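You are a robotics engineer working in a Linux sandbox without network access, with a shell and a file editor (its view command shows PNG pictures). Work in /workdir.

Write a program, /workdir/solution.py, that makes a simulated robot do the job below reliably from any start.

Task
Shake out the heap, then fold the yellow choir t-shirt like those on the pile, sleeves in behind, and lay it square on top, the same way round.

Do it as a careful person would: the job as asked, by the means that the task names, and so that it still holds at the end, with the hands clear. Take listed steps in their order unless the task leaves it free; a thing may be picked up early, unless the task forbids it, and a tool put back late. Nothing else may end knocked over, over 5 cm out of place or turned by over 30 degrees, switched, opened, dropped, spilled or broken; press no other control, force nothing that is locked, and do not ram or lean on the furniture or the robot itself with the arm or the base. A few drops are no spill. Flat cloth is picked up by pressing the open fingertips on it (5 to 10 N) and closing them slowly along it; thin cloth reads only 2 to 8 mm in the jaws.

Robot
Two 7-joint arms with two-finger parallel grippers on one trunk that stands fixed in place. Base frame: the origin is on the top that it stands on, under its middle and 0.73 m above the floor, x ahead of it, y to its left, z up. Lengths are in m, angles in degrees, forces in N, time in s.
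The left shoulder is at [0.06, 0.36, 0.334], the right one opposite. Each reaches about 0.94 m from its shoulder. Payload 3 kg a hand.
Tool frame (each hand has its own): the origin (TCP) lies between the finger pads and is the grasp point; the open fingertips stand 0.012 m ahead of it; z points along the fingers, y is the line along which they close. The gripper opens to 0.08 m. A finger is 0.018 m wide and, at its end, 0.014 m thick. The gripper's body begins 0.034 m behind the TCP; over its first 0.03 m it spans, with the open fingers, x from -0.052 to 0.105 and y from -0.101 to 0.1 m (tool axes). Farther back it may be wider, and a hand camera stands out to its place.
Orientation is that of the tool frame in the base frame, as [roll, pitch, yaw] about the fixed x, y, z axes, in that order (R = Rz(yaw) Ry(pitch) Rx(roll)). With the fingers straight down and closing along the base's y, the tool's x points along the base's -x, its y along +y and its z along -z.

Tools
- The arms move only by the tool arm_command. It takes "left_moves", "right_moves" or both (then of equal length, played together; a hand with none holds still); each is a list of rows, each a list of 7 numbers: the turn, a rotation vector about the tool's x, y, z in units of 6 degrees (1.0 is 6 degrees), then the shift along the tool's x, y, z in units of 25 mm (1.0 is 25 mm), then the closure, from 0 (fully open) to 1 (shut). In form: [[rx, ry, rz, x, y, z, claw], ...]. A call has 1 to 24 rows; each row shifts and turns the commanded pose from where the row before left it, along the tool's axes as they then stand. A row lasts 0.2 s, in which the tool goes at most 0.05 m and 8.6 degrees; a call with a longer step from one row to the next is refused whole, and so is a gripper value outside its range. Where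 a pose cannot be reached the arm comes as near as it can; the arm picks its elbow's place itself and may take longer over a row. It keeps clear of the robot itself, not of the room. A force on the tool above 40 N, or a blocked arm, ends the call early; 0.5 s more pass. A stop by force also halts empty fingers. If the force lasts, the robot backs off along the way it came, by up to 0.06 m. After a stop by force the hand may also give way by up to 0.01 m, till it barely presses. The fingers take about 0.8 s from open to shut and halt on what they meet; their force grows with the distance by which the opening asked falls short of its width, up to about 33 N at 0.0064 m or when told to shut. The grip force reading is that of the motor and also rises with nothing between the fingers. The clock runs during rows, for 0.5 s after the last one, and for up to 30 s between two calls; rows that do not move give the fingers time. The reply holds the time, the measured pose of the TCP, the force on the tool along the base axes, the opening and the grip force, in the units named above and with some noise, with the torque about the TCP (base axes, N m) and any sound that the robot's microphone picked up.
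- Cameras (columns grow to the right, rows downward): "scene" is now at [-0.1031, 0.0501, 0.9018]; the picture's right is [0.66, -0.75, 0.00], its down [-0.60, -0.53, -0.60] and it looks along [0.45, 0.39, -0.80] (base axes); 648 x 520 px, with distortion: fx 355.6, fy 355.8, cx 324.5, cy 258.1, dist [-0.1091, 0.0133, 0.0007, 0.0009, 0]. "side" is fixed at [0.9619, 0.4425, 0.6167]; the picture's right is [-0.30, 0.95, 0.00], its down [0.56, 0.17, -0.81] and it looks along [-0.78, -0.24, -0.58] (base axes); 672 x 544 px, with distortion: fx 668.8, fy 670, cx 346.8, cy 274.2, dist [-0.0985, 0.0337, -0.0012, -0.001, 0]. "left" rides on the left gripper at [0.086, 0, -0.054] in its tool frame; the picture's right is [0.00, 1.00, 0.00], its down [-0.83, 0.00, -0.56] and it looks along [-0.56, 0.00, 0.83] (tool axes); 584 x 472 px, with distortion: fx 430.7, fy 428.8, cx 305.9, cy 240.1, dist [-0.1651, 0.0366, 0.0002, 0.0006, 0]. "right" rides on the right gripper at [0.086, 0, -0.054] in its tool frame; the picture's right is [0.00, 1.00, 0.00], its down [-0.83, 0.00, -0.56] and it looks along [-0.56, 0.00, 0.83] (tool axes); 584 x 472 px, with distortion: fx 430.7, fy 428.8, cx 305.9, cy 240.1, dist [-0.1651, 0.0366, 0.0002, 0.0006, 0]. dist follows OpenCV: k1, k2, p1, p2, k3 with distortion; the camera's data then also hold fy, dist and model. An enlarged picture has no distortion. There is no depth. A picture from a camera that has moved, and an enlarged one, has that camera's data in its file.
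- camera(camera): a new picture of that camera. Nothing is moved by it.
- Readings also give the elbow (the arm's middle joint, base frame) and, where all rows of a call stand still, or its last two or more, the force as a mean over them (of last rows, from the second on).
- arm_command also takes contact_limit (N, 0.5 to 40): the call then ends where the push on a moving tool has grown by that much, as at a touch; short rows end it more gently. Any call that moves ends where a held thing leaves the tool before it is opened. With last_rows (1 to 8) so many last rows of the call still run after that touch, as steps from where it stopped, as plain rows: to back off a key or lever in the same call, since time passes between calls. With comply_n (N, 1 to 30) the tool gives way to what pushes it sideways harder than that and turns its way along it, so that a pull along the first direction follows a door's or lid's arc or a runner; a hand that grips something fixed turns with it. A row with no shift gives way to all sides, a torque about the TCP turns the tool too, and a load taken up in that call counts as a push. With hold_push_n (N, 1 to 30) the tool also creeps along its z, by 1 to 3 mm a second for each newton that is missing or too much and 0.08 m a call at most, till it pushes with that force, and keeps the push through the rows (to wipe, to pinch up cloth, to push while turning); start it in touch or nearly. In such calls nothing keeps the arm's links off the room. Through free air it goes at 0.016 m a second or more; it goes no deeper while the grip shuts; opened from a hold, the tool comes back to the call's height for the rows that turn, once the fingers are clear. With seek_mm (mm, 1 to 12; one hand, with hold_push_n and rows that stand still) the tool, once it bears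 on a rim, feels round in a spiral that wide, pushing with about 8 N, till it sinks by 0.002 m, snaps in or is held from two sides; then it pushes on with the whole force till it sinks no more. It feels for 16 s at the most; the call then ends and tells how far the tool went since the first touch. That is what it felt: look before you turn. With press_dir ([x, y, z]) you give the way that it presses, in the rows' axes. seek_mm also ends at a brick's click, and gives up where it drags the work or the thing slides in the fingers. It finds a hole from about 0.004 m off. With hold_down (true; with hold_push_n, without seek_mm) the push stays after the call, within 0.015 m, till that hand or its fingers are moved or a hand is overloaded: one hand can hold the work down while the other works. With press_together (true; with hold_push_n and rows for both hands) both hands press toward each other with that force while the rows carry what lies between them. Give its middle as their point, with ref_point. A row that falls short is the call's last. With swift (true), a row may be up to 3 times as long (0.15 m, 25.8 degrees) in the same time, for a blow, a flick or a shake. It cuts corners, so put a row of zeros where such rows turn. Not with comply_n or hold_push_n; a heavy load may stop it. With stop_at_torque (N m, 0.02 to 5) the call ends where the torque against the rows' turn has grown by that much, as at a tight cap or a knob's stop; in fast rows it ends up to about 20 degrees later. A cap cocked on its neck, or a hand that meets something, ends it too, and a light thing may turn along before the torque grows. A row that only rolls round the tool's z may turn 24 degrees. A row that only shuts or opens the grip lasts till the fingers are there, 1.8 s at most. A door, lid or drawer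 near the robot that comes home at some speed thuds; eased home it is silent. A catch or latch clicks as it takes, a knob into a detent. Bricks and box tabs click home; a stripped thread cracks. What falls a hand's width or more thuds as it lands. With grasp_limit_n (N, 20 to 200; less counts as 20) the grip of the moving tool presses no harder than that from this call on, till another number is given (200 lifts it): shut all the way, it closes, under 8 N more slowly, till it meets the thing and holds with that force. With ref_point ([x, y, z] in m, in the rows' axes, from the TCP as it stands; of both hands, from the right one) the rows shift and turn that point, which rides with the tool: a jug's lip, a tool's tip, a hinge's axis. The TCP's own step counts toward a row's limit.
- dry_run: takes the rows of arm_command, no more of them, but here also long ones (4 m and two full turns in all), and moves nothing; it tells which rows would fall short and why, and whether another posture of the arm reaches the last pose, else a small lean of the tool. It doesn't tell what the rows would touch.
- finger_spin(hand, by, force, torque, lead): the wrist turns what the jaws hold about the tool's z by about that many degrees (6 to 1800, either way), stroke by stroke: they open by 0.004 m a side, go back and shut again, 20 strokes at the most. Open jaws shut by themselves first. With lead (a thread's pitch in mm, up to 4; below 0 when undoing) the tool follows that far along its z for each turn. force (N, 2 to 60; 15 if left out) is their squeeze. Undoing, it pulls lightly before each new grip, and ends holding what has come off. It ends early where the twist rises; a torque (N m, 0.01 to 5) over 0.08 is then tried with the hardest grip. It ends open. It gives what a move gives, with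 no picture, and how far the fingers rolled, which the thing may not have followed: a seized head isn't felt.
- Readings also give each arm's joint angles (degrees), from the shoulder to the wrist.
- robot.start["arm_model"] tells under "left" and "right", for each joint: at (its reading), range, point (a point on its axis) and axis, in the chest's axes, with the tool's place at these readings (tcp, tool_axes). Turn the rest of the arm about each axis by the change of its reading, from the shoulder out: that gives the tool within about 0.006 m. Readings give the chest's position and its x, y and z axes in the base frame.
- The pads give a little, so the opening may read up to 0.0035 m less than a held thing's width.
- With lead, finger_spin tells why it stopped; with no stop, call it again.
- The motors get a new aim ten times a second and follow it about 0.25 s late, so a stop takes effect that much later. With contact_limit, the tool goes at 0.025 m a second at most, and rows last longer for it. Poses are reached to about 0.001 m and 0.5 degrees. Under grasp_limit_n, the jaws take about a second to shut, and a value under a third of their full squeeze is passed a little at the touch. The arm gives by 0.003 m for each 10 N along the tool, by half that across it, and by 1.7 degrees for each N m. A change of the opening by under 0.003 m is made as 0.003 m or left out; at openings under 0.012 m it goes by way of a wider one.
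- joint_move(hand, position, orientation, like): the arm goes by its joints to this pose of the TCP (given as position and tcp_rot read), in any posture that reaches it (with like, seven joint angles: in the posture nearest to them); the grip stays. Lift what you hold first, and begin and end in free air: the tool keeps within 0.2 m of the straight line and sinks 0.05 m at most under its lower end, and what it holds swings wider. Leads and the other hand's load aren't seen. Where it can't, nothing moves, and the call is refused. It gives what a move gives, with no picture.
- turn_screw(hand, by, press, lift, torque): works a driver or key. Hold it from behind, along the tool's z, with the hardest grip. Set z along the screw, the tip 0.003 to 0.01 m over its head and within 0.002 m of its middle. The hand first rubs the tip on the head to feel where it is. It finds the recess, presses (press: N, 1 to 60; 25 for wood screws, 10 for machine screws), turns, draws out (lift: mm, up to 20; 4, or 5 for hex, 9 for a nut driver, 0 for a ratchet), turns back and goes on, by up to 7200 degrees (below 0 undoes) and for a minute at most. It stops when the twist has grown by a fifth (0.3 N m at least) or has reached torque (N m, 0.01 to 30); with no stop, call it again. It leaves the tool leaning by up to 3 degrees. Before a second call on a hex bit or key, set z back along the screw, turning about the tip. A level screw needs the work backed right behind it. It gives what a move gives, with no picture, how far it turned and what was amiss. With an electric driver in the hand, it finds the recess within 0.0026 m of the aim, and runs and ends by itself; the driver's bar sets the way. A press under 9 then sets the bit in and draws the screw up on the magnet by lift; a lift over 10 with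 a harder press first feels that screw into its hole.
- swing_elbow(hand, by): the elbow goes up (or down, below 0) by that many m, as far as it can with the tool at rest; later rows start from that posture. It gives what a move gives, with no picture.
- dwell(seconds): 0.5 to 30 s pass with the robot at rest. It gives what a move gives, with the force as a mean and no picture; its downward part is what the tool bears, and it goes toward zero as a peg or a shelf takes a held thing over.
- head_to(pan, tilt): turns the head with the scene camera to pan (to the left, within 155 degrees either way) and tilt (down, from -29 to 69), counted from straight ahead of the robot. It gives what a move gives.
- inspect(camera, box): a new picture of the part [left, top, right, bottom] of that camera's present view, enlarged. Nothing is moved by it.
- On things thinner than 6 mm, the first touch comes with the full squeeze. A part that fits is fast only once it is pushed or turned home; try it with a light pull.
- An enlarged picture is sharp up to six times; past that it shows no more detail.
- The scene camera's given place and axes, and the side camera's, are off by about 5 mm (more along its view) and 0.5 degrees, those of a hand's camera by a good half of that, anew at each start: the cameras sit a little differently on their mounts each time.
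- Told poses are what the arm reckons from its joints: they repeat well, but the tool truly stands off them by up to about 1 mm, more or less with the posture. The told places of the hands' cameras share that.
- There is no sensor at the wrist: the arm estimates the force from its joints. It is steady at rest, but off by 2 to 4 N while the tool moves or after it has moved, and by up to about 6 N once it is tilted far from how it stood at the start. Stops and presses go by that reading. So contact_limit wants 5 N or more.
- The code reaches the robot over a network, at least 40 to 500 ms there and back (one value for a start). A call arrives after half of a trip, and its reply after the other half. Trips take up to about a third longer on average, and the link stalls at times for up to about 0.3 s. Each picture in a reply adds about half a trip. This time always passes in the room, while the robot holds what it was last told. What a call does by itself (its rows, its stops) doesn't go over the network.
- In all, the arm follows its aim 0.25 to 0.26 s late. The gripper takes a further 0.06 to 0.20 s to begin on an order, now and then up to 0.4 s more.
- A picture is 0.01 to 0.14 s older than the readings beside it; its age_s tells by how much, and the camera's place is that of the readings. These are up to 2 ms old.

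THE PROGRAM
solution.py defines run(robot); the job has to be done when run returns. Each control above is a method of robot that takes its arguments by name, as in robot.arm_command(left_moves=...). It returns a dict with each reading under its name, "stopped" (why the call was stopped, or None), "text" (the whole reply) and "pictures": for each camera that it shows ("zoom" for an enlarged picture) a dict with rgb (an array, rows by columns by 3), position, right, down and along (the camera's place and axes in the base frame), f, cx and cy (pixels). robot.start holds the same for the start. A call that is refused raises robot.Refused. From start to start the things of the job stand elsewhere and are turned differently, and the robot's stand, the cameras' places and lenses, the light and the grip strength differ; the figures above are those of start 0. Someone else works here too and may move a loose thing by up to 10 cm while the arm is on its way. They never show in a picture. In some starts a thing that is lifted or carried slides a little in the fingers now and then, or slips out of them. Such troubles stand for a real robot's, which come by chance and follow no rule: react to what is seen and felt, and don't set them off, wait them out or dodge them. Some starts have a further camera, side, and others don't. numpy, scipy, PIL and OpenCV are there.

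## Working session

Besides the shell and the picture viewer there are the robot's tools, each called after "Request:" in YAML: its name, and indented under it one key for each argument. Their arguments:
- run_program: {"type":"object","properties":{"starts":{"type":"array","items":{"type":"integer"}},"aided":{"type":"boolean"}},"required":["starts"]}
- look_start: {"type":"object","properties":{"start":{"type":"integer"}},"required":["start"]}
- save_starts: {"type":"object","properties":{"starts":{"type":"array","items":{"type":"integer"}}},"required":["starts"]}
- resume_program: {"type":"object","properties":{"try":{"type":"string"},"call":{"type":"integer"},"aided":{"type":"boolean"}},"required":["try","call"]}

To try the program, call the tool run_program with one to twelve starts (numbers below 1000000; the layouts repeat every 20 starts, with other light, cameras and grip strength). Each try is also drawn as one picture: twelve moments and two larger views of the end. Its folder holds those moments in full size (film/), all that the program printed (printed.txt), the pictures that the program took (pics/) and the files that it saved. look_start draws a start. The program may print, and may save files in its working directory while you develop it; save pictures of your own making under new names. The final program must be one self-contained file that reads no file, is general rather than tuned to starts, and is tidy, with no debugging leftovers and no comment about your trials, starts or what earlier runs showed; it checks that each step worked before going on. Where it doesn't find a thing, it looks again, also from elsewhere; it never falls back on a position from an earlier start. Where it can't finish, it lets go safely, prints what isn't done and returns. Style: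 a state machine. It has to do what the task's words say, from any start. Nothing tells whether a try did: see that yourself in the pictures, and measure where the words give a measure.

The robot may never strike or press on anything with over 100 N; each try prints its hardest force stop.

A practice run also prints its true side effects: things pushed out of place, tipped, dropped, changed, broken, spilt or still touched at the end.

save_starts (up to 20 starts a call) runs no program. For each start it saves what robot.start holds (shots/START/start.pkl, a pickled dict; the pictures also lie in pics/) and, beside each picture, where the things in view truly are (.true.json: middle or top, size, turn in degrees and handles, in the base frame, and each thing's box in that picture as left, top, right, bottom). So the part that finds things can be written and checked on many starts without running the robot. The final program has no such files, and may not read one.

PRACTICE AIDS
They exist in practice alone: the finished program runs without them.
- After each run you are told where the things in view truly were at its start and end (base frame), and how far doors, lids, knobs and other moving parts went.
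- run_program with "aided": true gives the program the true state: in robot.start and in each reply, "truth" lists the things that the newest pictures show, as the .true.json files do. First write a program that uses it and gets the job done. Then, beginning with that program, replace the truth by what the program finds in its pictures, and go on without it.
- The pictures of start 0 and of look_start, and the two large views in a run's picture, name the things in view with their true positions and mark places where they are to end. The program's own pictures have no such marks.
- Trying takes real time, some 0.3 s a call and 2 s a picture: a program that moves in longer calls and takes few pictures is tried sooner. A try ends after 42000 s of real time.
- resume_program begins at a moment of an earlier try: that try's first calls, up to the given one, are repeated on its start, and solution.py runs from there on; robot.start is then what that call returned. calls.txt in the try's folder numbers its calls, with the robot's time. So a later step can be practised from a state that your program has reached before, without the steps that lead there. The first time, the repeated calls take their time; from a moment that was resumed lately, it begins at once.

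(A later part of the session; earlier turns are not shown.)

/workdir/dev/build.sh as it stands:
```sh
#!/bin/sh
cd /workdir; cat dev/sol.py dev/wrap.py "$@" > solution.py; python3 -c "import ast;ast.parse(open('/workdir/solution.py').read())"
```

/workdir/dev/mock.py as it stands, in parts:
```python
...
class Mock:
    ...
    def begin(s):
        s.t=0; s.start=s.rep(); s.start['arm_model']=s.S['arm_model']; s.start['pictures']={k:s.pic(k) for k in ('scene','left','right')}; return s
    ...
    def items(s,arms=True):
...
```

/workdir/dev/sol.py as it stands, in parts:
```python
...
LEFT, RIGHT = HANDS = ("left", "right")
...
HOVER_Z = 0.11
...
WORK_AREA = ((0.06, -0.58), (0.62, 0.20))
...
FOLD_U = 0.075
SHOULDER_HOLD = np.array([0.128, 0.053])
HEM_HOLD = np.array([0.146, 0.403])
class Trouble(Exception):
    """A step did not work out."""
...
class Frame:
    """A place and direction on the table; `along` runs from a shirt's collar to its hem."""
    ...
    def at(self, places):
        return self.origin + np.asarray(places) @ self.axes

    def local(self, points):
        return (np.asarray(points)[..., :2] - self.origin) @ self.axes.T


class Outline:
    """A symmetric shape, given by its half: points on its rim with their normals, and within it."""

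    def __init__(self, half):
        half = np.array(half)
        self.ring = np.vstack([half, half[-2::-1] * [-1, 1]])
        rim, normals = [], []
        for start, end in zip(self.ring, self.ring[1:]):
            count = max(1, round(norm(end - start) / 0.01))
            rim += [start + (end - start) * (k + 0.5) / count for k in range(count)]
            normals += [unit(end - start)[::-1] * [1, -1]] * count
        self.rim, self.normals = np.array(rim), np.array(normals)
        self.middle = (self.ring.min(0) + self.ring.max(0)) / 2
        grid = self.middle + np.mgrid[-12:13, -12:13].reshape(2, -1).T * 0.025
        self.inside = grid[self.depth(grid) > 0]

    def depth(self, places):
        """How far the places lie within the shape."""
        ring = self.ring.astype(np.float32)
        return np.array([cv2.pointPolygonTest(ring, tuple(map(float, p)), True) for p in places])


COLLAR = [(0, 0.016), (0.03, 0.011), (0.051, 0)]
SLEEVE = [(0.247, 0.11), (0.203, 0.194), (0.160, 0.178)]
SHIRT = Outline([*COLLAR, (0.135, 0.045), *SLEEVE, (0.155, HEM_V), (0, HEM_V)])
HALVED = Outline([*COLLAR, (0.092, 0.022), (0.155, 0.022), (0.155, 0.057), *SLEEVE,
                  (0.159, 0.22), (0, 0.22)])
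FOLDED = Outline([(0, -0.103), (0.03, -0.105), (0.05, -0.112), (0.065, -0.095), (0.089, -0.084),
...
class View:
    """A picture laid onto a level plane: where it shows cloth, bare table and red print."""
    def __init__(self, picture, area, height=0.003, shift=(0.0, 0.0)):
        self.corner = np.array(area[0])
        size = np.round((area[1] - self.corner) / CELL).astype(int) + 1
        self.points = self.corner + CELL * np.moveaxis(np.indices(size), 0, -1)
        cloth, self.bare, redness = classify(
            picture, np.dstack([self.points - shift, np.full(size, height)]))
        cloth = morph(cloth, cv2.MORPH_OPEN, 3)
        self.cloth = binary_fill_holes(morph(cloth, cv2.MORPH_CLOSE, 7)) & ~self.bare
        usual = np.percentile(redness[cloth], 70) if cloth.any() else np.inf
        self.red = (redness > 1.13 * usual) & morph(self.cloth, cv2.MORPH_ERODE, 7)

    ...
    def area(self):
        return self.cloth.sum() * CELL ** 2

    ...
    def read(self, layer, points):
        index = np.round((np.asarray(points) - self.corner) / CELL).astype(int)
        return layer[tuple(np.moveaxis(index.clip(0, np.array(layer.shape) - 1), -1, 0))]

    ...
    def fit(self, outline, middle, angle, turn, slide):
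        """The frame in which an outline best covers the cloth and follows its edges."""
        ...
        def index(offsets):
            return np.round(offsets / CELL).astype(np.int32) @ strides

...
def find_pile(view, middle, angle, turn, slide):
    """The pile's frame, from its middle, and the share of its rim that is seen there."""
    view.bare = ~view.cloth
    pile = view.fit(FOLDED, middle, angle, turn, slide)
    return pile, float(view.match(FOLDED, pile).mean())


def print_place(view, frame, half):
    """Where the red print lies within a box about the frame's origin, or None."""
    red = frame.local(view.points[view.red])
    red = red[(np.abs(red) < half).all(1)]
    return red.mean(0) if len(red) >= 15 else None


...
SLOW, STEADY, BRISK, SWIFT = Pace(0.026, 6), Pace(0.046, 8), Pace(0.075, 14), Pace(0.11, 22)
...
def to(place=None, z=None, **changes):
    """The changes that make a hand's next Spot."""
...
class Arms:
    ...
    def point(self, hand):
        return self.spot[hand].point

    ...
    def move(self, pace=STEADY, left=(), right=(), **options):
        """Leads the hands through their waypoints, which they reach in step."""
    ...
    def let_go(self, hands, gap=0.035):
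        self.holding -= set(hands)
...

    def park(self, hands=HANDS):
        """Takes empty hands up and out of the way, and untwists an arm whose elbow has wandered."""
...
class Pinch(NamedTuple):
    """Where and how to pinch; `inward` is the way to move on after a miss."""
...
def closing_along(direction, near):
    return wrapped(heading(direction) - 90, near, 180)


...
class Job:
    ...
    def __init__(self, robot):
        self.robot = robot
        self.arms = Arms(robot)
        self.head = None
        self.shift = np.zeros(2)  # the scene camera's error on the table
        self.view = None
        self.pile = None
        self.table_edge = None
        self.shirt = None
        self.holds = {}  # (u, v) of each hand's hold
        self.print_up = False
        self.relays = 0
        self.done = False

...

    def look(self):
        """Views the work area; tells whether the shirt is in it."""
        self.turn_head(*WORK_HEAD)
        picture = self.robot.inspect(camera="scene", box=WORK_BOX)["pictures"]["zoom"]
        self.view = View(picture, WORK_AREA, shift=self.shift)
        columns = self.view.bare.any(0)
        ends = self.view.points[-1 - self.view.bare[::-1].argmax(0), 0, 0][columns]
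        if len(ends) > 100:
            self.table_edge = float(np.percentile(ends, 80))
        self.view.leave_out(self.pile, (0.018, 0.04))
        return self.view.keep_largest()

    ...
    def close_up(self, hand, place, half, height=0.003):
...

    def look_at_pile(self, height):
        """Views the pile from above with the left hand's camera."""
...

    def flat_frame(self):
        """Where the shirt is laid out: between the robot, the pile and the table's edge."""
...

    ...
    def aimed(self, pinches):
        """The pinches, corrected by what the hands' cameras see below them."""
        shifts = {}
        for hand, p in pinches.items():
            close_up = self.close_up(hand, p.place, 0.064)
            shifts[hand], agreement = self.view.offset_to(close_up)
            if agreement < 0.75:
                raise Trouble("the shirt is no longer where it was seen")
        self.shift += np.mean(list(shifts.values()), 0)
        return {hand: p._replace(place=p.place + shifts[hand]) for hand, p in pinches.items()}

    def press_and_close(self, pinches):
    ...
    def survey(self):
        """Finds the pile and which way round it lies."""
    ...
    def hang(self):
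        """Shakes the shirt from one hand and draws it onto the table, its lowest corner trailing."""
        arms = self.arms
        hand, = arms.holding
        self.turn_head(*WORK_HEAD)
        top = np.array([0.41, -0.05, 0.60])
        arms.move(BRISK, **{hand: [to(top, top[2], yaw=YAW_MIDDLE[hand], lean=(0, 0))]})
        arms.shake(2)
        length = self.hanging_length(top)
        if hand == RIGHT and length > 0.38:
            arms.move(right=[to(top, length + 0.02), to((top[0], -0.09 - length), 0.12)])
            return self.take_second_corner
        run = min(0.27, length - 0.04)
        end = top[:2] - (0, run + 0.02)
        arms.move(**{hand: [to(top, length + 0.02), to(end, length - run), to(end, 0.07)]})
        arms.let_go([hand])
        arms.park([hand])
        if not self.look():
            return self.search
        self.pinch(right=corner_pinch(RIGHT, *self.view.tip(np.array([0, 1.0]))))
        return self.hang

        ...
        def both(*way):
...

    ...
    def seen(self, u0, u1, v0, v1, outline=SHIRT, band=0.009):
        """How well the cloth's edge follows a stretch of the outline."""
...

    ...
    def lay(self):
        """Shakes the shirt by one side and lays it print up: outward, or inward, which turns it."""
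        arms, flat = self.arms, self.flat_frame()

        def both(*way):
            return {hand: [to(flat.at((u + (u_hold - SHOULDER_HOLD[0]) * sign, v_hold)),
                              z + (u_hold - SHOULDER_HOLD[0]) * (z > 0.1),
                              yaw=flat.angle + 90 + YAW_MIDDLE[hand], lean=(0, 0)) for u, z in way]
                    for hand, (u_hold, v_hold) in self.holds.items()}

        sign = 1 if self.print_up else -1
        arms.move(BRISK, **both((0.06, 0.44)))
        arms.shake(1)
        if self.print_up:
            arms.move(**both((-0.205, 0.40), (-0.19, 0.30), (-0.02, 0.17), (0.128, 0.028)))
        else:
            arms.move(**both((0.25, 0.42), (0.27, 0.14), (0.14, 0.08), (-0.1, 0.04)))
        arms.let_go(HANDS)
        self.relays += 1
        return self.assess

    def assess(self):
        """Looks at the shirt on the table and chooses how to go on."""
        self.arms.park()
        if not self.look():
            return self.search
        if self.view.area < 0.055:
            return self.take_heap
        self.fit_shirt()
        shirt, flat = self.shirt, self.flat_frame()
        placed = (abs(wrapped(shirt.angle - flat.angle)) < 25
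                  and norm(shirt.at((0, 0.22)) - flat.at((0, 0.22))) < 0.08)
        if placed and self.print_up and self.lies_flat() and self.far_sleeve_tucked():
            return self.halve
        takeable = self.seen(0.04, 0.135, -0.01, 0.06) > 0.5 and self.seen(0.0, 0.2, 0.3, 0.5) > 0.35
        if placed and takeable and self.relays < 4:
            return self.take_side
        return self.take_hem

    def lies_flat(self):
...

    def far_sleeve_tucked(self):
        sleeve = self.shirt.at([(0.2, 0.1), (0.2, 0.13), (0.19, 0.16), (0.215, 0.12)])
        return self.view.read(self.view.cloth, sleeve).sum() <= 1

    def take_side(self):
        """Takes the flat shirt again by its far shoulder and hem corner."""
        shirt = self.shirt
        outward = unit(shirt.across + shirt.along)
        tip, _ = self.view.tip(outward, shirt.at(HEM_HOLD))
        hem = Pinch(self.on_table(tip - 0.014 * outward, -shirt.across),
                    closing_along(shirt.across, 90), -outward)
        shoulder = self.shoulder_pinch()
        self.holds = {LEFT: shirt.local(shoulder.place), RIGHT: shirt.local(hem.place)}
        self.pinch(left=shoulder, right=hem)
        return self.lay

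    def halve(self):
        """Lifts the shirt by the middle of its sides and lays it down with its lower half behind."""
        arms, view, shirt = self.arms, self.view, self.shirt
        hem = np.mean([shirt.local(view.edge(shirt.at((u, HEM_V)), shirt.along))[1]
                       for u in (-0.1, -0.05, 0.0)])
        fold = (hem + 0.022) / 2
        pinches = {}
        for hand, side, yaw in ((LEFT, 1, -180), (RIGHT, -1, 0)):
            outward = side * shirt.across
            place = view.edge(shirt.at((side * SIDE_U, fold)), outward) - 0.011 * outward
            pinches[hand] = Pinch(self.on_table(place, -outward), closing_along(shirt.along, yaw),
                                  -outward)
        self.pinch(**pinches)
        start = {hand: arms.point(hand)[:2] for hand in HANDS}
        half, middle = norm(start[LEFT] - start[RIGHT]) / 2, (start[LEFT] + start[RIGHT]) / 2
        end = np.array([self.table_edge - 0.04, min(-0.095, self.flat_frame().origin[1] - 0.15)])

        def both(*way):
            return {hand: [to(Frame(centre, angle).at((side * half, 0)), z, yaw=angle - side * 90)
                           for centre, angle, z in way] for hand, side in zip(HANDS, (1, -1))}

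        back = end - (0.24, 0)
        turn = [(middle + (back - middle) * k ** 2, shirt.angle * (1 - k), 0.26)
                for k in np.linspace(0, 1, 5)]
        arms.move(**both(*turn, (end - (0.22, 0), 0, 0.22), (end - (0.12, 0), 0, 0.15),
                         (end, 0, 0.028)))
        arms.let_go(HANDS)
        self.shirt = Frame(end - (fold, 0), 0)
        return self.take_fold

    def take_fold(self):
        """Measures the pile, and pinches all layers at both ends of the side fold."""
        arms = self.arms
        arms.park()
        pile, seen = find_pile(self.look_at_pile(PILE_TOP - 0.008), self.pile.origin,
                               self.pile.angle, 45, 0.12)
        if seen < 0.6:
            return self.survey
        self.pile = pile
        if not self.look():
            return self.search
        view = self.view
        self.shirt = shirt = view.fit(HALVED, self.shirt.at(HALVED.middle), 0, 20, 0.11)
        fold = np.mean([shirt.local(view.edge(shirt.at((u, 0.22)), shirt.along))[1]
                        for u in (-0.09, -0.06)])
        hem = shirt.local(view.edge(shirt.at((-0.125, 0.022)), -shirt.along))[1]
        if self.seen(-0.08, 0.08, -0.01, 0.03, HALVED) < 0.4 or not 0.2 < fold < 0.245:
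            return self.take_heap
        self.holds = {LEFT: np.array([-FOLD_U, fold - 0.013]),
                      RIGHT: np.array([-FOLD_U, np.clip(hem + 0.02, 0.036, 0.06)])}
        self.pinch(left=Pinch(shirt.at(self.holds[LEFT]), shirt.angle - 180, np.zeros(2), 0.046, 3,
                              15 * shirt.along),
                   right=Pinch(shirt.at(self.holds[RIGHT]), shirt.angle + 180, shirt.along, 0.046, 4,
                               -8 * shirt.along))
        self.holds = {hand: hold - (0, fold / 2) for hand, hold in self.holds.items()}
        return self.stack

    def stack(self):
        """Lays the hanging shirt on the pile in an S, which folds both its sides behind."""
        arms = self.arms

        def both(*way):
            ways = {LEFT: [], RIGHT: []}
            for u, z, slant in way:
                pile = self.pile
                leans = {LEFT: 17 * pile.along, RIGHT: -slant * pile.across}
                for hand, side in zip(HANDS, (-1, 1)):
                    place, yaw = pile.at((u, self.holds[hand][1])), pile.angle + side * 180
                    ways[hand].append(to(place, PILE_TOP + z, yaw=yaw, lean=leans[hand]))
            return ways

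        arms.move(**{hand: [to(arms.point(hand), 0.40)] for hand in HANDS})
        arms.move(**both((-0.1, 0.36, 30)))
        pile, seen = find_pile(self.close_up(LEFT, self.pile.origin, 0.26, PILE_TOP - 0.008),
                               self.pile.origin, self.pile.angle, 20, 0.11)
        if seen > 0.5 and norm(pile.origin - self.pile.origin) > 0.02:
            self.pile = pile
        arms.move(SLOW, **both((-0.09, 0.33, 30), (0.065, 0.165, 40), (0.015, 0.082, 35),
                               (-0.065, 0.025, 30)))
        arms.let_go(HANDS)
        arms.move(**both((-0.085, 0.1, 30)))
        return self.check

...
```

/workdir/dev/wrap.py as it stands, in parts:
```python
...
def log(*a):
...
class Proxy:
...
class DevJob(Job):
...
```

```bash
cd /workdir/dev; python3 - <<'EOF'
import re
s=open('sol.py').read()
def rep(a,b):
    global s
    assert s.count(a)==1,(s.count(a),a); s=s.replace(a,b)
rep('''    """A symmetric shape, given by its half: points on its rim with their normals, and within it."""

    def __init__(self, half):''','''    """A symmetric shape, given by its half: points on its rim with their normals, and within it."""

    def __init__(self, half, firm_width=1.0):''')
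rep('''        self.rim, self.normals = np.array(rim), np.array(normals)
''','''        firm = np.abs(np.array(rim)[:, 0]) < firm_width
        self.rim, self.normals = np.array(rim)[firm], np.array(normals)[firm]
''')
rep('''HALVED = Outline([*COLLAR, (0.092, 0.022), (0.155, 0.022), (0.155, 0.057), *SLEEVE,
                  (0.159, 0.22), (0, 0.22)])''','''HALVED = Outline([*COLLAR, (0.092, 0.022), (0.155, 0.045), (0.155, 0.22), (0, 0.22)], 0.11)''')
rep('''        self.print_up = False
        self.relays''','''        self.print_up = False
        self.sleeves_behind = False  # no sleeve can have come to lie on the print
        self.relays''')
rep('''    def look(self):
        """Views''','''    def look(self, height=0.003):
        """Views''')
rep("View(picture, WORK_AREA, shift=self.shift)","View(picture, WORK_AREA, height, self.shift)")
rep("        self.corner = np.array(area[0])\n","        self.corner, self.height = np.array(area[0]), height\n")
rep("close_up = self.close_up(hand, p.place, 0.064)","close_up = self.close_up(hand, p.place, 0.064, self.view.height)")
rep('''        hand, = arms.holding
''','''        hand, = arms.holding
        self.sleeves_behind = False
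''')
rep('''        arms.let_go(HANDS)
        self.relays += 1''','''        arms.let_go(HANDS)
        self.sleeves_behind = self.print_up
        self.relays += 1''')
rep("self.print_up and self.lies_flat() and self.far_sleeve_tucked():","self.print_up and self.sleeves_behind and self.lies_flat():")
a=s.index("    def far_sleeve_tucked"); b=s.index("    def take_side"); s=s[:a]+s[b:]
rep('''        for hand, side, yaw in ((LEFT, 1, -180), (RIGHT, -1, 0)):''','''        for hand, side, yaw, slant in ((LEFT, 1, -180, 18), (RIGHT, -1, 0, 5)):''')
rep('''closing_along(shirt.along, yaw),
                                  -outward)''','''closing_along(shirt.along, yaw),
                                  -outward, lean=slant * shirt.across)''')
rep('''        end = np.array([self.table_edge - 0.04,''','''        end = np.array([self.table_edge - 0.05,''')
rep('''        back = end - (0.24, 0)''','''        back = end - (0.22, 0)''')
rep('''            return {hand: [to(Frame(centre, angle).at((side * half, 0)), z, yaw=angle - side * 90)
                           for centre, angle, z in way] for hand, side in zip(HANDS, (1, -1))}''','''            return {hand: [to(Frame(centre, angle).at((side * half, 0)), z, yaw=angle - side * 90,
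                              lean=pinches[hand].lean * angle / shirt.angle)
                           for centre, angle, z in way] for hand, side in zip(HANDS, (1, -1))}''')
rep("shirt.angle * (1 - k), 0.26)","shirt.angle * (1 - k), 0.25)")
rep("(end - (0.22, 0), 0, 0.22), (end - (0.12, 0), 0, 0.15)","(end - (0.21, 0), 0, 0.215), (end - (0.12, 0), 0, 0.15)")
a=s.index("        if not self.look():\n            return self.search\n        view = self.view\n        self.shirt = shirt = view.fit(HALVED"); b=s.index("        self.holds = {LEFT: np.array([-FOLD_U")
s=s[:a]+'''        if not self.look(0.007):
            return self.search
        fold = self.fit_halved()
        view, shirt = self.view, self.shirt
        hem = shirt.local(view.edge(shirt.at((-0.1, 0.025)), -shirt.along))[1]
        if self.seen(-0.08, 0.08, -0.01, 0.03, HALVED) < 0.4 or not 0.2 < fold < 0.25:
            return self.take_heap
'''+s[b:]
rep('''    def stack(self):''','''    def fit_halved(self):
        """Finds the halved shirt by its collar, print and fold; tells how long it is."""
        view = self.view
        shirt = view.fit(HALVED, self.shirt.at(HALVED.middle), 0, 20, 0.11)
        notes = print_place(view, Frame(shirt.at((0, 0.15)), shirt.angle), (0.08, 0.06))
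        if notes is None:
            raise Trouble("the print does not show")
        middle = notes[0] / 2
        collar, fold = (np.mean([shirt.local(view.edge(shirt.at((middle + u, v)), way * shirt.along))[1]
                                 for u in (-0.048, 0.048)]) for v, way in ((0, -1), (0.22, 1)))
        self.shirt = Frame(shirt.at((middle, collar)), shirt.angle)
        return fold - collar

    def stack(self):''')
a=s.index("        pile, seen = find_pile(self.close_up(LEFT"); b=s.index("        arms.move(SLOW, **both((-0.09"); s=s[:a]+s[b:]
rep("(-0.065, 0.025, 30)","(-0.06, 0.025, 30)")
open('sol.py','w').write(s)
w=open('wrap.py').read()
w=w.replace("def look(self):\n        r = super().look();","def look(self, *a):\n        r = super().look(*a);")
open('wrap.py','w').write(w)
EOF
cat > kintest.py <<'EOF'
class FakeView:
    height=0.003
    def edge(self,p,o,span=0): return p
def run(robot):
    global _P
    _P = Proxy(robot); _P.state = "start"
    job = DevJob(_P); job.survey(); arms=job.arms; job.table_edge=0.545; arms.park()
    orig=arms.play
    def play(paths,**o):
        n=len(next(iter(paths.values())))
        for k in range(0,n,4): orig({h:p[k:k+4] for h,p in paths.items()},**o)
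    arms.play=play
    def pinch(**pinches):
        arms.move(SWIFT, **{hand: [to(p.place, max(arms.point(hand)[2], HOVER_Z) * 0.3 + 0.7 * HOVER_Z, yaw=p.yaw, lean=p.lean, gap=p.gap), to(p.place, HOVER_Z)] for hand, p in pinches.items()})
        job.press_and_close(pinches)
    job.pinch=pinch; job.view=FakeView(); job.shirt=job.flat_frame(); log("flat",job.shirt.origin,"pile",job.pile.origin,job.pile.angle)
    def step(name,f):
        log("==",name)
        try: f()
        except (Trouble,robot.Refused) as e: log("TROUBLE",repr(e))
    job.holds={LEFT:SHOULDER_HOLD,RIGHT:HEM_HOLD}
    job.print_up=False; step("inward",job.lay); arms.park()
    job.print_up=True; step("outward",job.lay); arms.park()
    step("halve",job.halve); arms.park(); job.look_at_pile(0.04); shirt=job.shirt; fold=0.22
    job.holds = {LEFT: np.array([-FOLD_U, fold - 0.013]), RIGHT: np.array([-FOLD_U, 0.04])}
    step("fold",lambda:job.pinch(left=Pinch(shirt.at(job.holds[LEFT]), shirt.angle - 180, np.zeros(2), 0.046, 3, 15 * shirt.along), right=Pinch(shirt.at(job.holds[RIGHT]), shirt.angle + 180, shirt.along, 0.046, 4, -8 * shirt.along)))
    job.holds = {hand: hold - (0, fold / 2) for hand, hold in job.holds.items()}
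    step("stack",job.stack); step("check",job.check)
    log("END", _P.t, _time.time()-_T0)
EOF
sed -i 's/step("check",job.check)/step("park",arms.park)/' kintest.py
./build.sh dev/kintest.py; cat > /tmp/m/k3.py <<'EOF'
import sys,os; sys.path.insert(0,'/workdir/dev'); sys.path.insert(0,'/workdir'); os.chdir('/tmp/m')
from mock import *; import solution
m=Mock(int(sys.argv[1])).begin(); solution.run(m); print([l for l in solution._LOG if 'TROUBLE' in l or 'END' in l or 'flat' in l])
EOF
(python3 /tmp/m/k3.py 10 | tail -20 &  python3 /tmp/m/k3.py 5 | tail -20; wait)
```

```text
Traceback (most recent call last):
  File "/tmp/m/k3.py", line 3, in <module>
    m=Mock(int(sys.argv[1])).begin(); solution.run(m); print([l for l in solution._LOG if 'TROUBLE' in l or 'END' in l or 'flat' in l])
                                      ~~~~~~~~~~~~^^^
  File "/workdir/solution.py", line 1083, in run
    job.print_up=False; step("inward",job.lay); arms.park()
                        ~~~~^^^^^^^^^^^^^^^^^^
  File "/workdir/solution.py", line 1080, in step
    try: f()
         ~^^
  File "/workdir/solution.py", line 810, in lay
    arms.shake(1)
    ~~~~~~~~~~^^^
  File "/workdir/solution.py", line 426, in shake
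    self.play({hand: [self.spot[hand]._replace(point=self.point(hand) - [0, 0, dip])
    ~~~~~~~~~^^^^^^^^^^^^^^^^^^^^^^^^^^^^^^^^^^^^^^^^^^^^^^^^^^^^^^^^^^^^^^^^^^^^^^^
  File "/workdir/solution.py", line 1071, in play
    n=len(next(iter(paths.values())))
          ~~~~^^^^^^^^^^^^^^^^^^^^^^
StopIteration
Traceback (most recent call last):
  File "/tmp/m/k3.py", line 3, in <module>
    m=Mock(int(sys.argv[1])).begin(); solution.run(m); print([l for l in solution._LOG if 'TROUBLE' in l or 'END' in l or 'flat' in l])
                                      ~~~~~~~~~~~~^^^
  File "/workdir/solution.py", line 1083, in run
    job.print_up=False; step("inward",job.lay); arms.park()
                        ~~~~^^^^^^^^^^^^^^^^^^
  File "/workdir/solution.py", line 1080, in step
    try: f()
         ~^^
  File "/workdir/solution.py", line 810, in lay
    arms.shake(1)
    ~~~~~~~~~~^^^
  File "/workdir/solution.py", line 426, in shake
    self.play({hand: [self.spot[hand]._replace(point=self.point(hand) - [0, 0, dip])
    ~~~~~~~~~^^^^^^^^^^^^^^^^^^^^^^^^^^^^^^^^^^^^^^^^^^^^^^^^^^^^^^^^^^^^^^^^^^^^^^^
  File "/workdir/solution.py", line 1071, in play
    n=len(next(iter(paths.values())))
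          ~~~~^^^^^^^^^^^^^^^^^^^^^^
StopIteration
```

```bash
cd /workdir/dev; sed -i 's/    arms.play=play/    arms.play=play; arms.shake=lambda n:None/' kintest.py; ./build.sh dev/kintest.py; (python3 /tmp/m/k3.py 10 | tail -20 &  python3 /tmp/m/k3.py 5 | tail -20; wait)
```

```text
   !! t=56.6 reach right [ 0.316 -0.235  0.034] 0.033 1.6 [ 123.   -3. -109.  174.  -42.    5. -125.]
   !! t=64.7 arms meet  -0.001 (5, 6) [ 0.48 -0.23  0.4 ] [ 0.32 -0.23  0.4 ]
['flat [0.335, -0.01] pile [0.338, 0.166] -22.0', 'END 81.1 56.843']
   !! t=40.6 elbow right [-0.148 -0.258  0.564]
   !! t=57.2 reach right [ 0.316 -0.195  0.034] 0.02 3.3 [ -77.  -17.  132.  165.   67.    7. -190.]
   !! t=60.0 reach right [ 0.315 -0.195  0.014] 0.011 3.0 [ -93.  -24.  149.  159.   89.    6. -209.]
   !! t=63.9 elbow right [-0.146 -0.278  0.574]
   !! t=66.3 elbow right [-0.173 -0.316  0.558]
['flat [0.327, 0.03] pile [0.297, 0.229] 2.5', 'END 83.9 57.831']
```

Request:
run_program:
  starts: [10,5,0,2,13,16]
  aided: true

```text
start 10: the program ran to its end; ended at 67 s after 38 calls; force stops 1, the hardest at 68 N; side effects: none; picture: runs/009_start10/film.png
truly, at the start (base frame, m): yellow choir t-shirt middle [0.43, 0.476, 0.033], its own corners (two of the hem, then the upper outer ends) [[0.365, 0.473, 0.002], [0.42, 0.471, 0.001], [0.458, 0.378, 0.001], [0.373, 0.554, 0.006]], the middle of its top edge [0.512, 0.47, 0.002], 20% lying open; folded choir t-shirt middle [0.298, 0.225, 0.037], turned 93.0 degrees; folded choir t-shirt middle [0.294, 0.222, 0.016], turned 92.0 degrees; shirt board middle [0.298, 0.224, 0.003], turned 92.0 degrees
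truly, at the end (base frame, m): yellow choir t-shirt middle [0.43, 0.476, 0.033], its own corners (two of the hem, then the upper outer ends) [[0.365, 0.473, 0.002], [0.42, 0.471, 0.001], [0.458, 0.378, 0.001], [0.373, 0.554, 0.006]], the middle of its top edge [0.512, 0.47, 0.002], 20% lying open; folded choir t-shirt middle [0.298, 0.225, 0.037], turned 93.0 degrees; folded choir t-shirt middle [0.294, 0.222, 0.016], turned 92.0 degrees; shirt board middle [0.298, 0.224, 0.003], turned 92.0 degrees

start 5: the program ran to its end; ended at 117 s after 56 calls; force stops 0; side effects: none; picture: runs/009_start5/film.png
truly, at the start (base frame, m): yellow choir t-shirt middle [0.428, 0.459, 0.03], its own corners (two of the hem, then the upper outer ends) [[0.417, 0.428, 0.002], [0.406, 0.486, 0.002], [0.417, 0.571, 0.001], [0.477, 0.424, 0.001]], the middle of its top edge [0.434, 0.477, 0.051], 19% lying open; folded choir t-shirt middle [0.333, 0.164, 0.037], turned 68.0 degrees; folded choir t-shirt middle [0.333, 0.161, 0.016], turned 67.0 degrees
truly, at the end (base frame, m): yellow choir t-shirt middle [0.428, 0.459, 0.03], its own corners (two of the hem, then the upper outer ends) [[0.417, 0.428, 0.002], [0.406, 0.486, 0.002], [0.417, 0.571, 0.001], [0.477, 0.424, 0.001]], the middle of its top edge [0.434, 0.477, 0.051], 19% lying open; folded choir t-shirt middle [0.333, 0.164, 0.037], turned 68.0 degrees; folded choir t-shirt middle [0.333, 0.161, 0.016], turned 67.0 degrees; shirt board middle [0.333, 0.163, 0.003], turned 67.0 degrees

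start 0: the program ran to its end; ended at 108 s after 60 calls; force stops 0; side effects: none; picture: runs/009_start0/film.png
truly, at the start (base frame, m): yellow choir t-shirt middle [0.422, 0.481, 0.03], its own corners (two of the hem, then the upper outer ends) [[0.432, 0.512, 0.002], [0.444, 0.454, 0.002], [0.433, 0.37, 0.001], [0.373, 0.517, 0.001]], the middle of its top edge [0.415, 0.463, 0.052], 20% lying open; folded choir t-shirt middle [0.306, 0.203, 0.037], turned 95.0 degrees; folded choir t-shirt middle [0.303, 0.199, 0.016], turned 93.0 degrees; shirt board middle [0.307, 0.202, 0.003], turned 94.0 degrees
truly, at the end (base frame, m): yellow choir t-shirt middle [0.422, 0.481, 0.03], its own corners (two of the hem, then the upper outer ends) [[0.432, 0.512, 0.002], [0.444, 0.454, 0.002], [0.433, 0.37, 0.001], [0.373, 0.517, 0.001]], the middle of its top edge [0.415, 0.463, 0.052], 20% lying open; folded choir t-shirt middle [0.306, 0.203, 0.037], turned 95.0 degrees; folded choir t-shirt middle [0.303, 0.199, 0.016], turned 93.0 degrees; shirt board middle [0.307, 0.202, 0.003], turned 94.0 degrees

start 2: the program ran to its end; ended at 107 s after 60 calls; force stops 0; side effects: none; picture: runs/009_start2/film.png
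truly, at the start (base frame, m): yellow choir t-shirt middle [0.428, 0.459, 0.03], its own corners (two of the hem, then the upper outer ends) [[0.418, 0.428, 0.002], [0.406, 0.486, 0.002], [0.417, 0.57, 0.001], [0.477, 0.423, 0.001]], the middle of its top edge [0.435, 0.477, 0.052], 19% lying open; folded choir t-shirt middle [0.319, 0.236, 0.037], turned 85.0 degrees; folded choir t-shirt middle [0.318, 0.239, 0.016], turned 84.0 degrees; shirt board middle [0.32, 0.235, 0.003], turned 84.0 degrees
truly, at the end (base frame, m): yellow choir t-shirt middle [0.428, 0.459, 0.03], its own corners (two of the hem, then the upper outer ends) [[0.418, 0.428, 0.002], [0.406, 0.486, 0.002], [0.417, 0.57, 0.001], [0.477, 0.423, 0.001]], the middle of its top edge [0.435, 0.477, 0.052], 19% lying open; folded choir t-shirt middle [0.319, 0.236, 0.037], turned 85.0 degrees; folded choir t-shirt middle [0.318, 0.239, 0.016], turned 84.0 degrees; shirt board middle [0.32, 0.235, 0.003], turned 84.0 degrees

start 13: the program ran to its end; ended at 73 s after 37 calls; force stops 1, the hardest at 40 N; side effects: pressed on perc shelf with the arm or base; picture: runs/009_start13/film.png
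truly, at the start (base frame, m): yellow choir t-shirt middle [0.428, 0.459, 0.03], its own corners (two of the hem, then the upper outer ends) [[0.418, 0.428, 0.002], [0.406, 0.486, 0.002], [0.417, 0.57, 0.001], [0.477, 0.423, 0.001]], the middle of its top edge [0.435, 0.477, 0.051], 19% lying open; folded choir t-shirt middle [0.319, 0.182, 0.037], turned 68.0 degrees; folded choir t-shirt middle [0.319, 0.178, 0.016], turned 67.0 degrees; shirt board middle [0.319, 0.18, 0.003], turned 67.0 degrees
truly, at the end (base frame, m): yellow choir t-shirt middle [0.428, 0.459, 0.03], its own corners (two of the hem, then the upper outer ends) [[0.418, 0.428, 0.002], [0.406, 0.486, 0.002], [0.417, 0.57, 0.001], [0.477, 0.423, 0.001]], the middle of its top edge [0.435, 0.477, 0.051], 19% lying open; folded choir t-shirt middle [0.319, 0.182, 0.037], turned 68.0 degrees; folded choir t-shirt middle [0.319, 0.178, 0.016], turned 67.0 degrees; shirt board middle [0.319, 0.18, 0.003], turned 67.0 degrees

start 16: the program ran to its end; ended at 95 s after 60 calls; force stops 0; side effects: none; picture: runs/009_start16/film.png
truly, at the start (base frame, m): yellow choir t-shirt middle [0.43, 0.476, 0.033], its own corners (two of the hem, then the upper outer ends) [[0.364, 0.473, 0.002], [0.42, 0.471, 0.001], [0.458, 0.378, 0.001], [0.372, 0.554, 0.006]], the middle of its top edge [0.512, 0.47, 0.002], 20% lying open; folded choir t-shirt middle [0.326, 0.176, 0.037], turned 78.0 degrees; folded choir t-shirt middle [0.325, 0.18, 0.016], turned 77.0 degrees; shirt board middle [0.326, 0.175, 0.003], turned 78.0 degrees
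truly, at the end (base frame, m): yellow choir t-shirt middle [0.43, 0.476, 0.033], its own corners (two of the hem, then the upper outer ends) [[0.364, 0.473, 0.002], [0.42, 0.471, 0.001], [0.458, 0.378, 0.001], [0.372, 0.554, 0.006]], the middle of its top edge [0.512, 0.47, 0.002], 20% lying open; folded choir t-shirt middle [0.326, 0.176, 0.037], turned 78.0 degrees; folded choir t-shirt middle [0.325, 0.18, 0.016], turned 77.0 degrees; shirt board middle [0.326, 0.175, 0.003], turned 78.0 degrees
```

```bash
cd /workdir/runs; for s in 10 13; do echo "--- $s"; sed -n '/== halve/,$p' 009_start$s/log.txt | cut -c1-260 | head -24; tail -3 009_start$s/log.txt | cut -c1-250; done; grep -h TROUBLE 009_*/log.txt | cut -c1-250
```

```text
--- 10
== halve
  #25 t=43.8 r=162 a | l4 [0.499, -0.068, 0.184] F[0.1, -0.4, 1.0] g36.9 e0.25 q3=23 | r4 [0.268, -0.281, 0.171] F[1.2, 0.7, -0.6] g34.1 e-0.02 q3=27
  #26 t=44.9 r=166 a | l2 [0.515, -0.155, 0.112] F[1.0, -2.2, 1.6] g34.1 e0.30 q3=25 | r2 [0.23, -0.214, 0.109] F[1.6, 2.1, 0.5] g34.1 e0.03 q3=44
  #27 t=46.4 r=172 a | l4 [0.515, -0.154, 0.016] F[0.9, -0.8, 3.6] g34.1 e0.32 q3=21 | r4 [0.23, -0.214, 0.015] F[2.3, 1.4, -0.1] g34.1 e0.21 q3=32
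  #28 t=47.6 r=177 a | l4 [0.515, -0.154, 0.015] F[0.7, -0.9, 2.1] g17.0 e0.32 q3=21 | r4 [0.231, -0.214, 0.015] F[2.7, 0.9, 0.3] g20.1 e0.21 q3=32 stopped in row 2 (right hand): the force on the tool passed its limit at 68 N (the readings are from after the s
TROUBLE Trouble('stopped in row 2 (right hand): the force on the tool passed its limit at 68 N (the readings are from after the stop); the commanded pose is now the measured one')
  #29 t=49.2 r=185 a | l4 [0.484, 0.016, 0.202] F[0.7, -1.5, 0.9] g16.1 e0.19 q3=21 | r4 [0.306, -0.348, 0.19] F[1.3, 1.2, -0.2] g16.1 e-0.03 q3=12
  #30 t=50.7 r=191 a | l3 [0.44, 0.27, 0.28] F[0.5, -3.6, 1.7] g40.0 e0.00 q3=10 | r3 [0.42, -0.55, 0.25] F[0.5, 1.6, 0.4] g39.7 e0.03 q3=-15
  #31 t=52.0 r=196 a | l2 [0.329, 0.167, 0.3] F[-0.1, -0.1, -0.4] g40.0 e-0.04 q3=35
== fold
  #33 t=54.0 r=206 a | l4 [0.313, -0.011, 0.233] F[0.5, -2.3, -0.5] g43.1 e0.11 q3=37 | r4 [0.341, -0.288, 0.201] F[1.0, 1.0, 0.1] g42.5 e-0.04 q3=12
  #34 t=55.0 r=211 a | l4 [0.309, -0.048, 0.22] F[-1.1, -1.7, 0.0] g43.1 e0.14 q3=38 | r4 [0.326, -0.241, 0.192] F[0.4, 0.1, -0.2] g42.5 e-0.04 q3=17 left hand out of reach, approached as far as the arm can: row 1 (row 1: the arm would meet the other arm; shor
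TROUBLE Trouble('an arm fell short')
== stack
  #35 t=57.1 r=218 a | l4 [0.309, -0.047, 0.278] F[-0.1, -0.3, -1.4] g46.2 e0.11 q3=39 | r4 [0.327, -0.242, 0.276] F[-0.1, 0.9, -0.9] g45.6 e-0.05 q3=-13 left hand out of reach, approached as far as the arm can: row 2 (row 2: the arm would meet the other arm; 
TROUBLE Trouble('an arm fell short')
== park
  #36 t=60.1 r=230 a | l4 [0.388, 0.143, 0.296] F[-0.1, -3.2, 0.9] g43.1 e0.16 q3=122 | r4 [0.383, -0.426, 0.276] F[-0.1, 0.7, -0.6] g42.5 e-0.07 q3=-35
  #37 t=61.7 r=235 a | l2 [0.44, 0.27, 0.28] F[0.3, -2.0, -0.3] g40.0 e0.09 q3=119 | r2 [0.42, -0.55, 0.249] F[0.4, 1.3, -0.6] g39.7 e-0.01 q3=-54
  #38 t=66.6 r=249 j | l0 [0.44, 0.27, 0.28] F[-1.0, -3.0, 0.5] g40.0 e0.01 q3=0
END 66.6 249.49
  #37 t=61.7 r=235 a | l2 [0.44, 0.27, 0.28] F[0.3, -2.0, -0.3] g40.0 e0.09 q3=119 | r2 [0.42, -0.55, 0.249] F[0.4, 1.3, -0.6] g39.7 e-0.01 q3=-54
  #38 t=66.6 r=249 j | l0 [0.44, 0.27, 0.28] F[-1.0, -3.0, 0.5] g40.0 e0.01 q3=0
END 66.6 249.49
--- 13
== halve
  #25 t=51.5 r=202 a | l4 [0.506, -0.091, 0.184] F[1.2, 1.2, 1.2] g34.5 e0.27 q3=31 | r4 [0.271, -0.303, 0.17] F[-1.0, -0.4, 0.8] g34.2 e-0.01 q3=22
  #26 t=52.9 r=208 a | l2 [0.522, -0.182, 0.111] F[-0.2, 1.7, 1.4] g34.5 e0.31 q3=31 | r2 [0.234, -0.242, 0.109] F[-0.2, -1.5, 2.0] g34.2 e0.05 q3=38
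  #27 t=54.5 r=215 a | l4 [0.521, -0.181, 0.015] F[0.4, -0.4, 2.2] g34.5 e0.33 q3=29 | r4 [0.235, -0.242, 0.015] F[-1.6, -1.1, 0.6] g34.2 e0.21 q3=28
  #28 t=55.8 r=221 a | l4 [0.522, -0.181, 0.014] F[0.5, -0.1, 1.9] g16.8 e0.33 q3=29 | r4 [0.235, -0.242, 0.016] F[-0.5, -1.2, 1.0] g24.1 e0.21 q3=28 stopped in row 2 (right hand): the force on the tool passed its limit at 40 N (the readings are from after the
TROUBLE Trouble('stopped in row 2 (right hand): the force on the tool passed its limit at 40 N (the readings are from after the stop); the commanded pose is now the measured one')
  #29 t=57.7 r=229 a | l4 [0.488, -0.001, 0.201] F[1.4, -1.0, 0.5] g15.9 e0.21 q3=32 | r4 [0.31, -0.364, 0.19] F[0.5, 0.5, 0.8] g15.9 e-0.02 q3=10
  #30 t=59.1 r=234 a | l3 [0.439, 0.27, 0.28] F[0.8, -1.2, 0.2] g40.0 e-0.00 q3=18 | r3 [0.421, -0.55, 0.25] F[0.5, 1.4, -0.7] g40.0 e0.03 q3=-16
  #31 t=60.4 r=239 a | l2 [0.358, 0.126, 0.301] F[1.7, -0.3, 2.3] g40.0 e-0.01 q3=47
== fold
  #33 t=62.7 r=251 a | l4 [0.33, -0.045, 0.232] F[1.3, 0.5, 2.2] g42.9 e0.17 q3=55 | r4 [0.344, -0.3, 0.2] F[-1.2, 1.2, 0.7] g42.9 e-0.04 q3=9
  #34 t=63.8 r=255 a | l4 [0.326, -0.073, 0.222] F[1.9, 0.4, 1.0] g42.9 e0.20 q3=55 | r4 [0.334, -0.267, 0.194] F[-0.5, 0.7, -0.2] g42.9 e-0.04 q3=13 left hand out of reach, approached as far as the arm can: row 1 (row 1: the arm would meet the other arm; shor
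TROUBLE Trouble('an arm fell short')
== stack
  #35 t=67.4 r=270 a | l4 [0.325, -0.072, 0.33] F[1.7, -0.8, -0.1] g46.1 e0.14 q3=60 | r4 [0.334, -0.267, 0.309] F[-0.7, 0.5, 0.4] g46.1 e0.07 q3=-49 right hand out of reach, approached as far as the arm can: row 3 (row 3: the arm would meet the other arm; sho
TROUBLE Trouble('an arm fell short')
== park
  #36 t=70.0 r=280 a | l4 [0.394, 0.134, 0.316] F[0.3, -0.7, 1.8] g42.9 e-0.04 q3=49 | r4 [0.386, -0.438, 0.29] F[0.5, 0.4, -0.1] g42.9 e-0.03 q3=-60
  #37 t=72.6 r=289 a | l2 [0.4, 0.151, 0.312] F[0.7, 0.4, 1.1] g40.0 e-0.04 q3=48 | r2 [0.39, -0.451, 0.285] F[1.5, 0.7, 0.6] g40.0 e-0.01 q3=-62 the right upper arm leant on something, up to 261 N stopped in row 2 (right hand): the arm was blocked; the comman
TROUBLE Trouble('stopped in row 2 (right hand): the arm was blocked; the commanded pose is now the measured one')
END 72.6 289.311
  #37 t=72.6 r=289 a | l2 [0.4, 0.151, 0.312] F[0.7, 0.4, 1.1] g40.0 e-0.04 q3=48 | r2 [0.39, -0.451, 0.285] F[1.5, 0.7, 0.6] g40.0 e-0.01 q3=-62 the right upper arm leant on something, up to 261 N stopped in row 2 (right hand): the arm was blocked; 
TROUBLE Trouble('stopped in row 2 (right hand): the arm was blocked; the commanded pose is now the measured one')
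END 72.6 289.311
TROUBLE Trouble('stopped in row 2 (right hand): the force on the tool passed its limit at 68 N (the readings are from after the stop); the commanded pose is now the measured one')
TROUBLE Trouble('an arm fell short')
TROUBLE Trouble('an arm fell short')
TROUBLE Trouble('stopped in row 2 (right hand): the force on the tool passed its limit at 40 N (the readings are from after the stop); the commanded pose is now the measured one')
TROUBLE Trouble('an arm fell short')
TROUBLE Trouble('an arm fell short')
TROUBLE Trouble('stopped in row 2 (right hand): the arm was blocked; the commanded pose is now the measured one')
TROUBLE Trouble('an arm fell short')
TROUBLE Trouble('an arm fell short')
```

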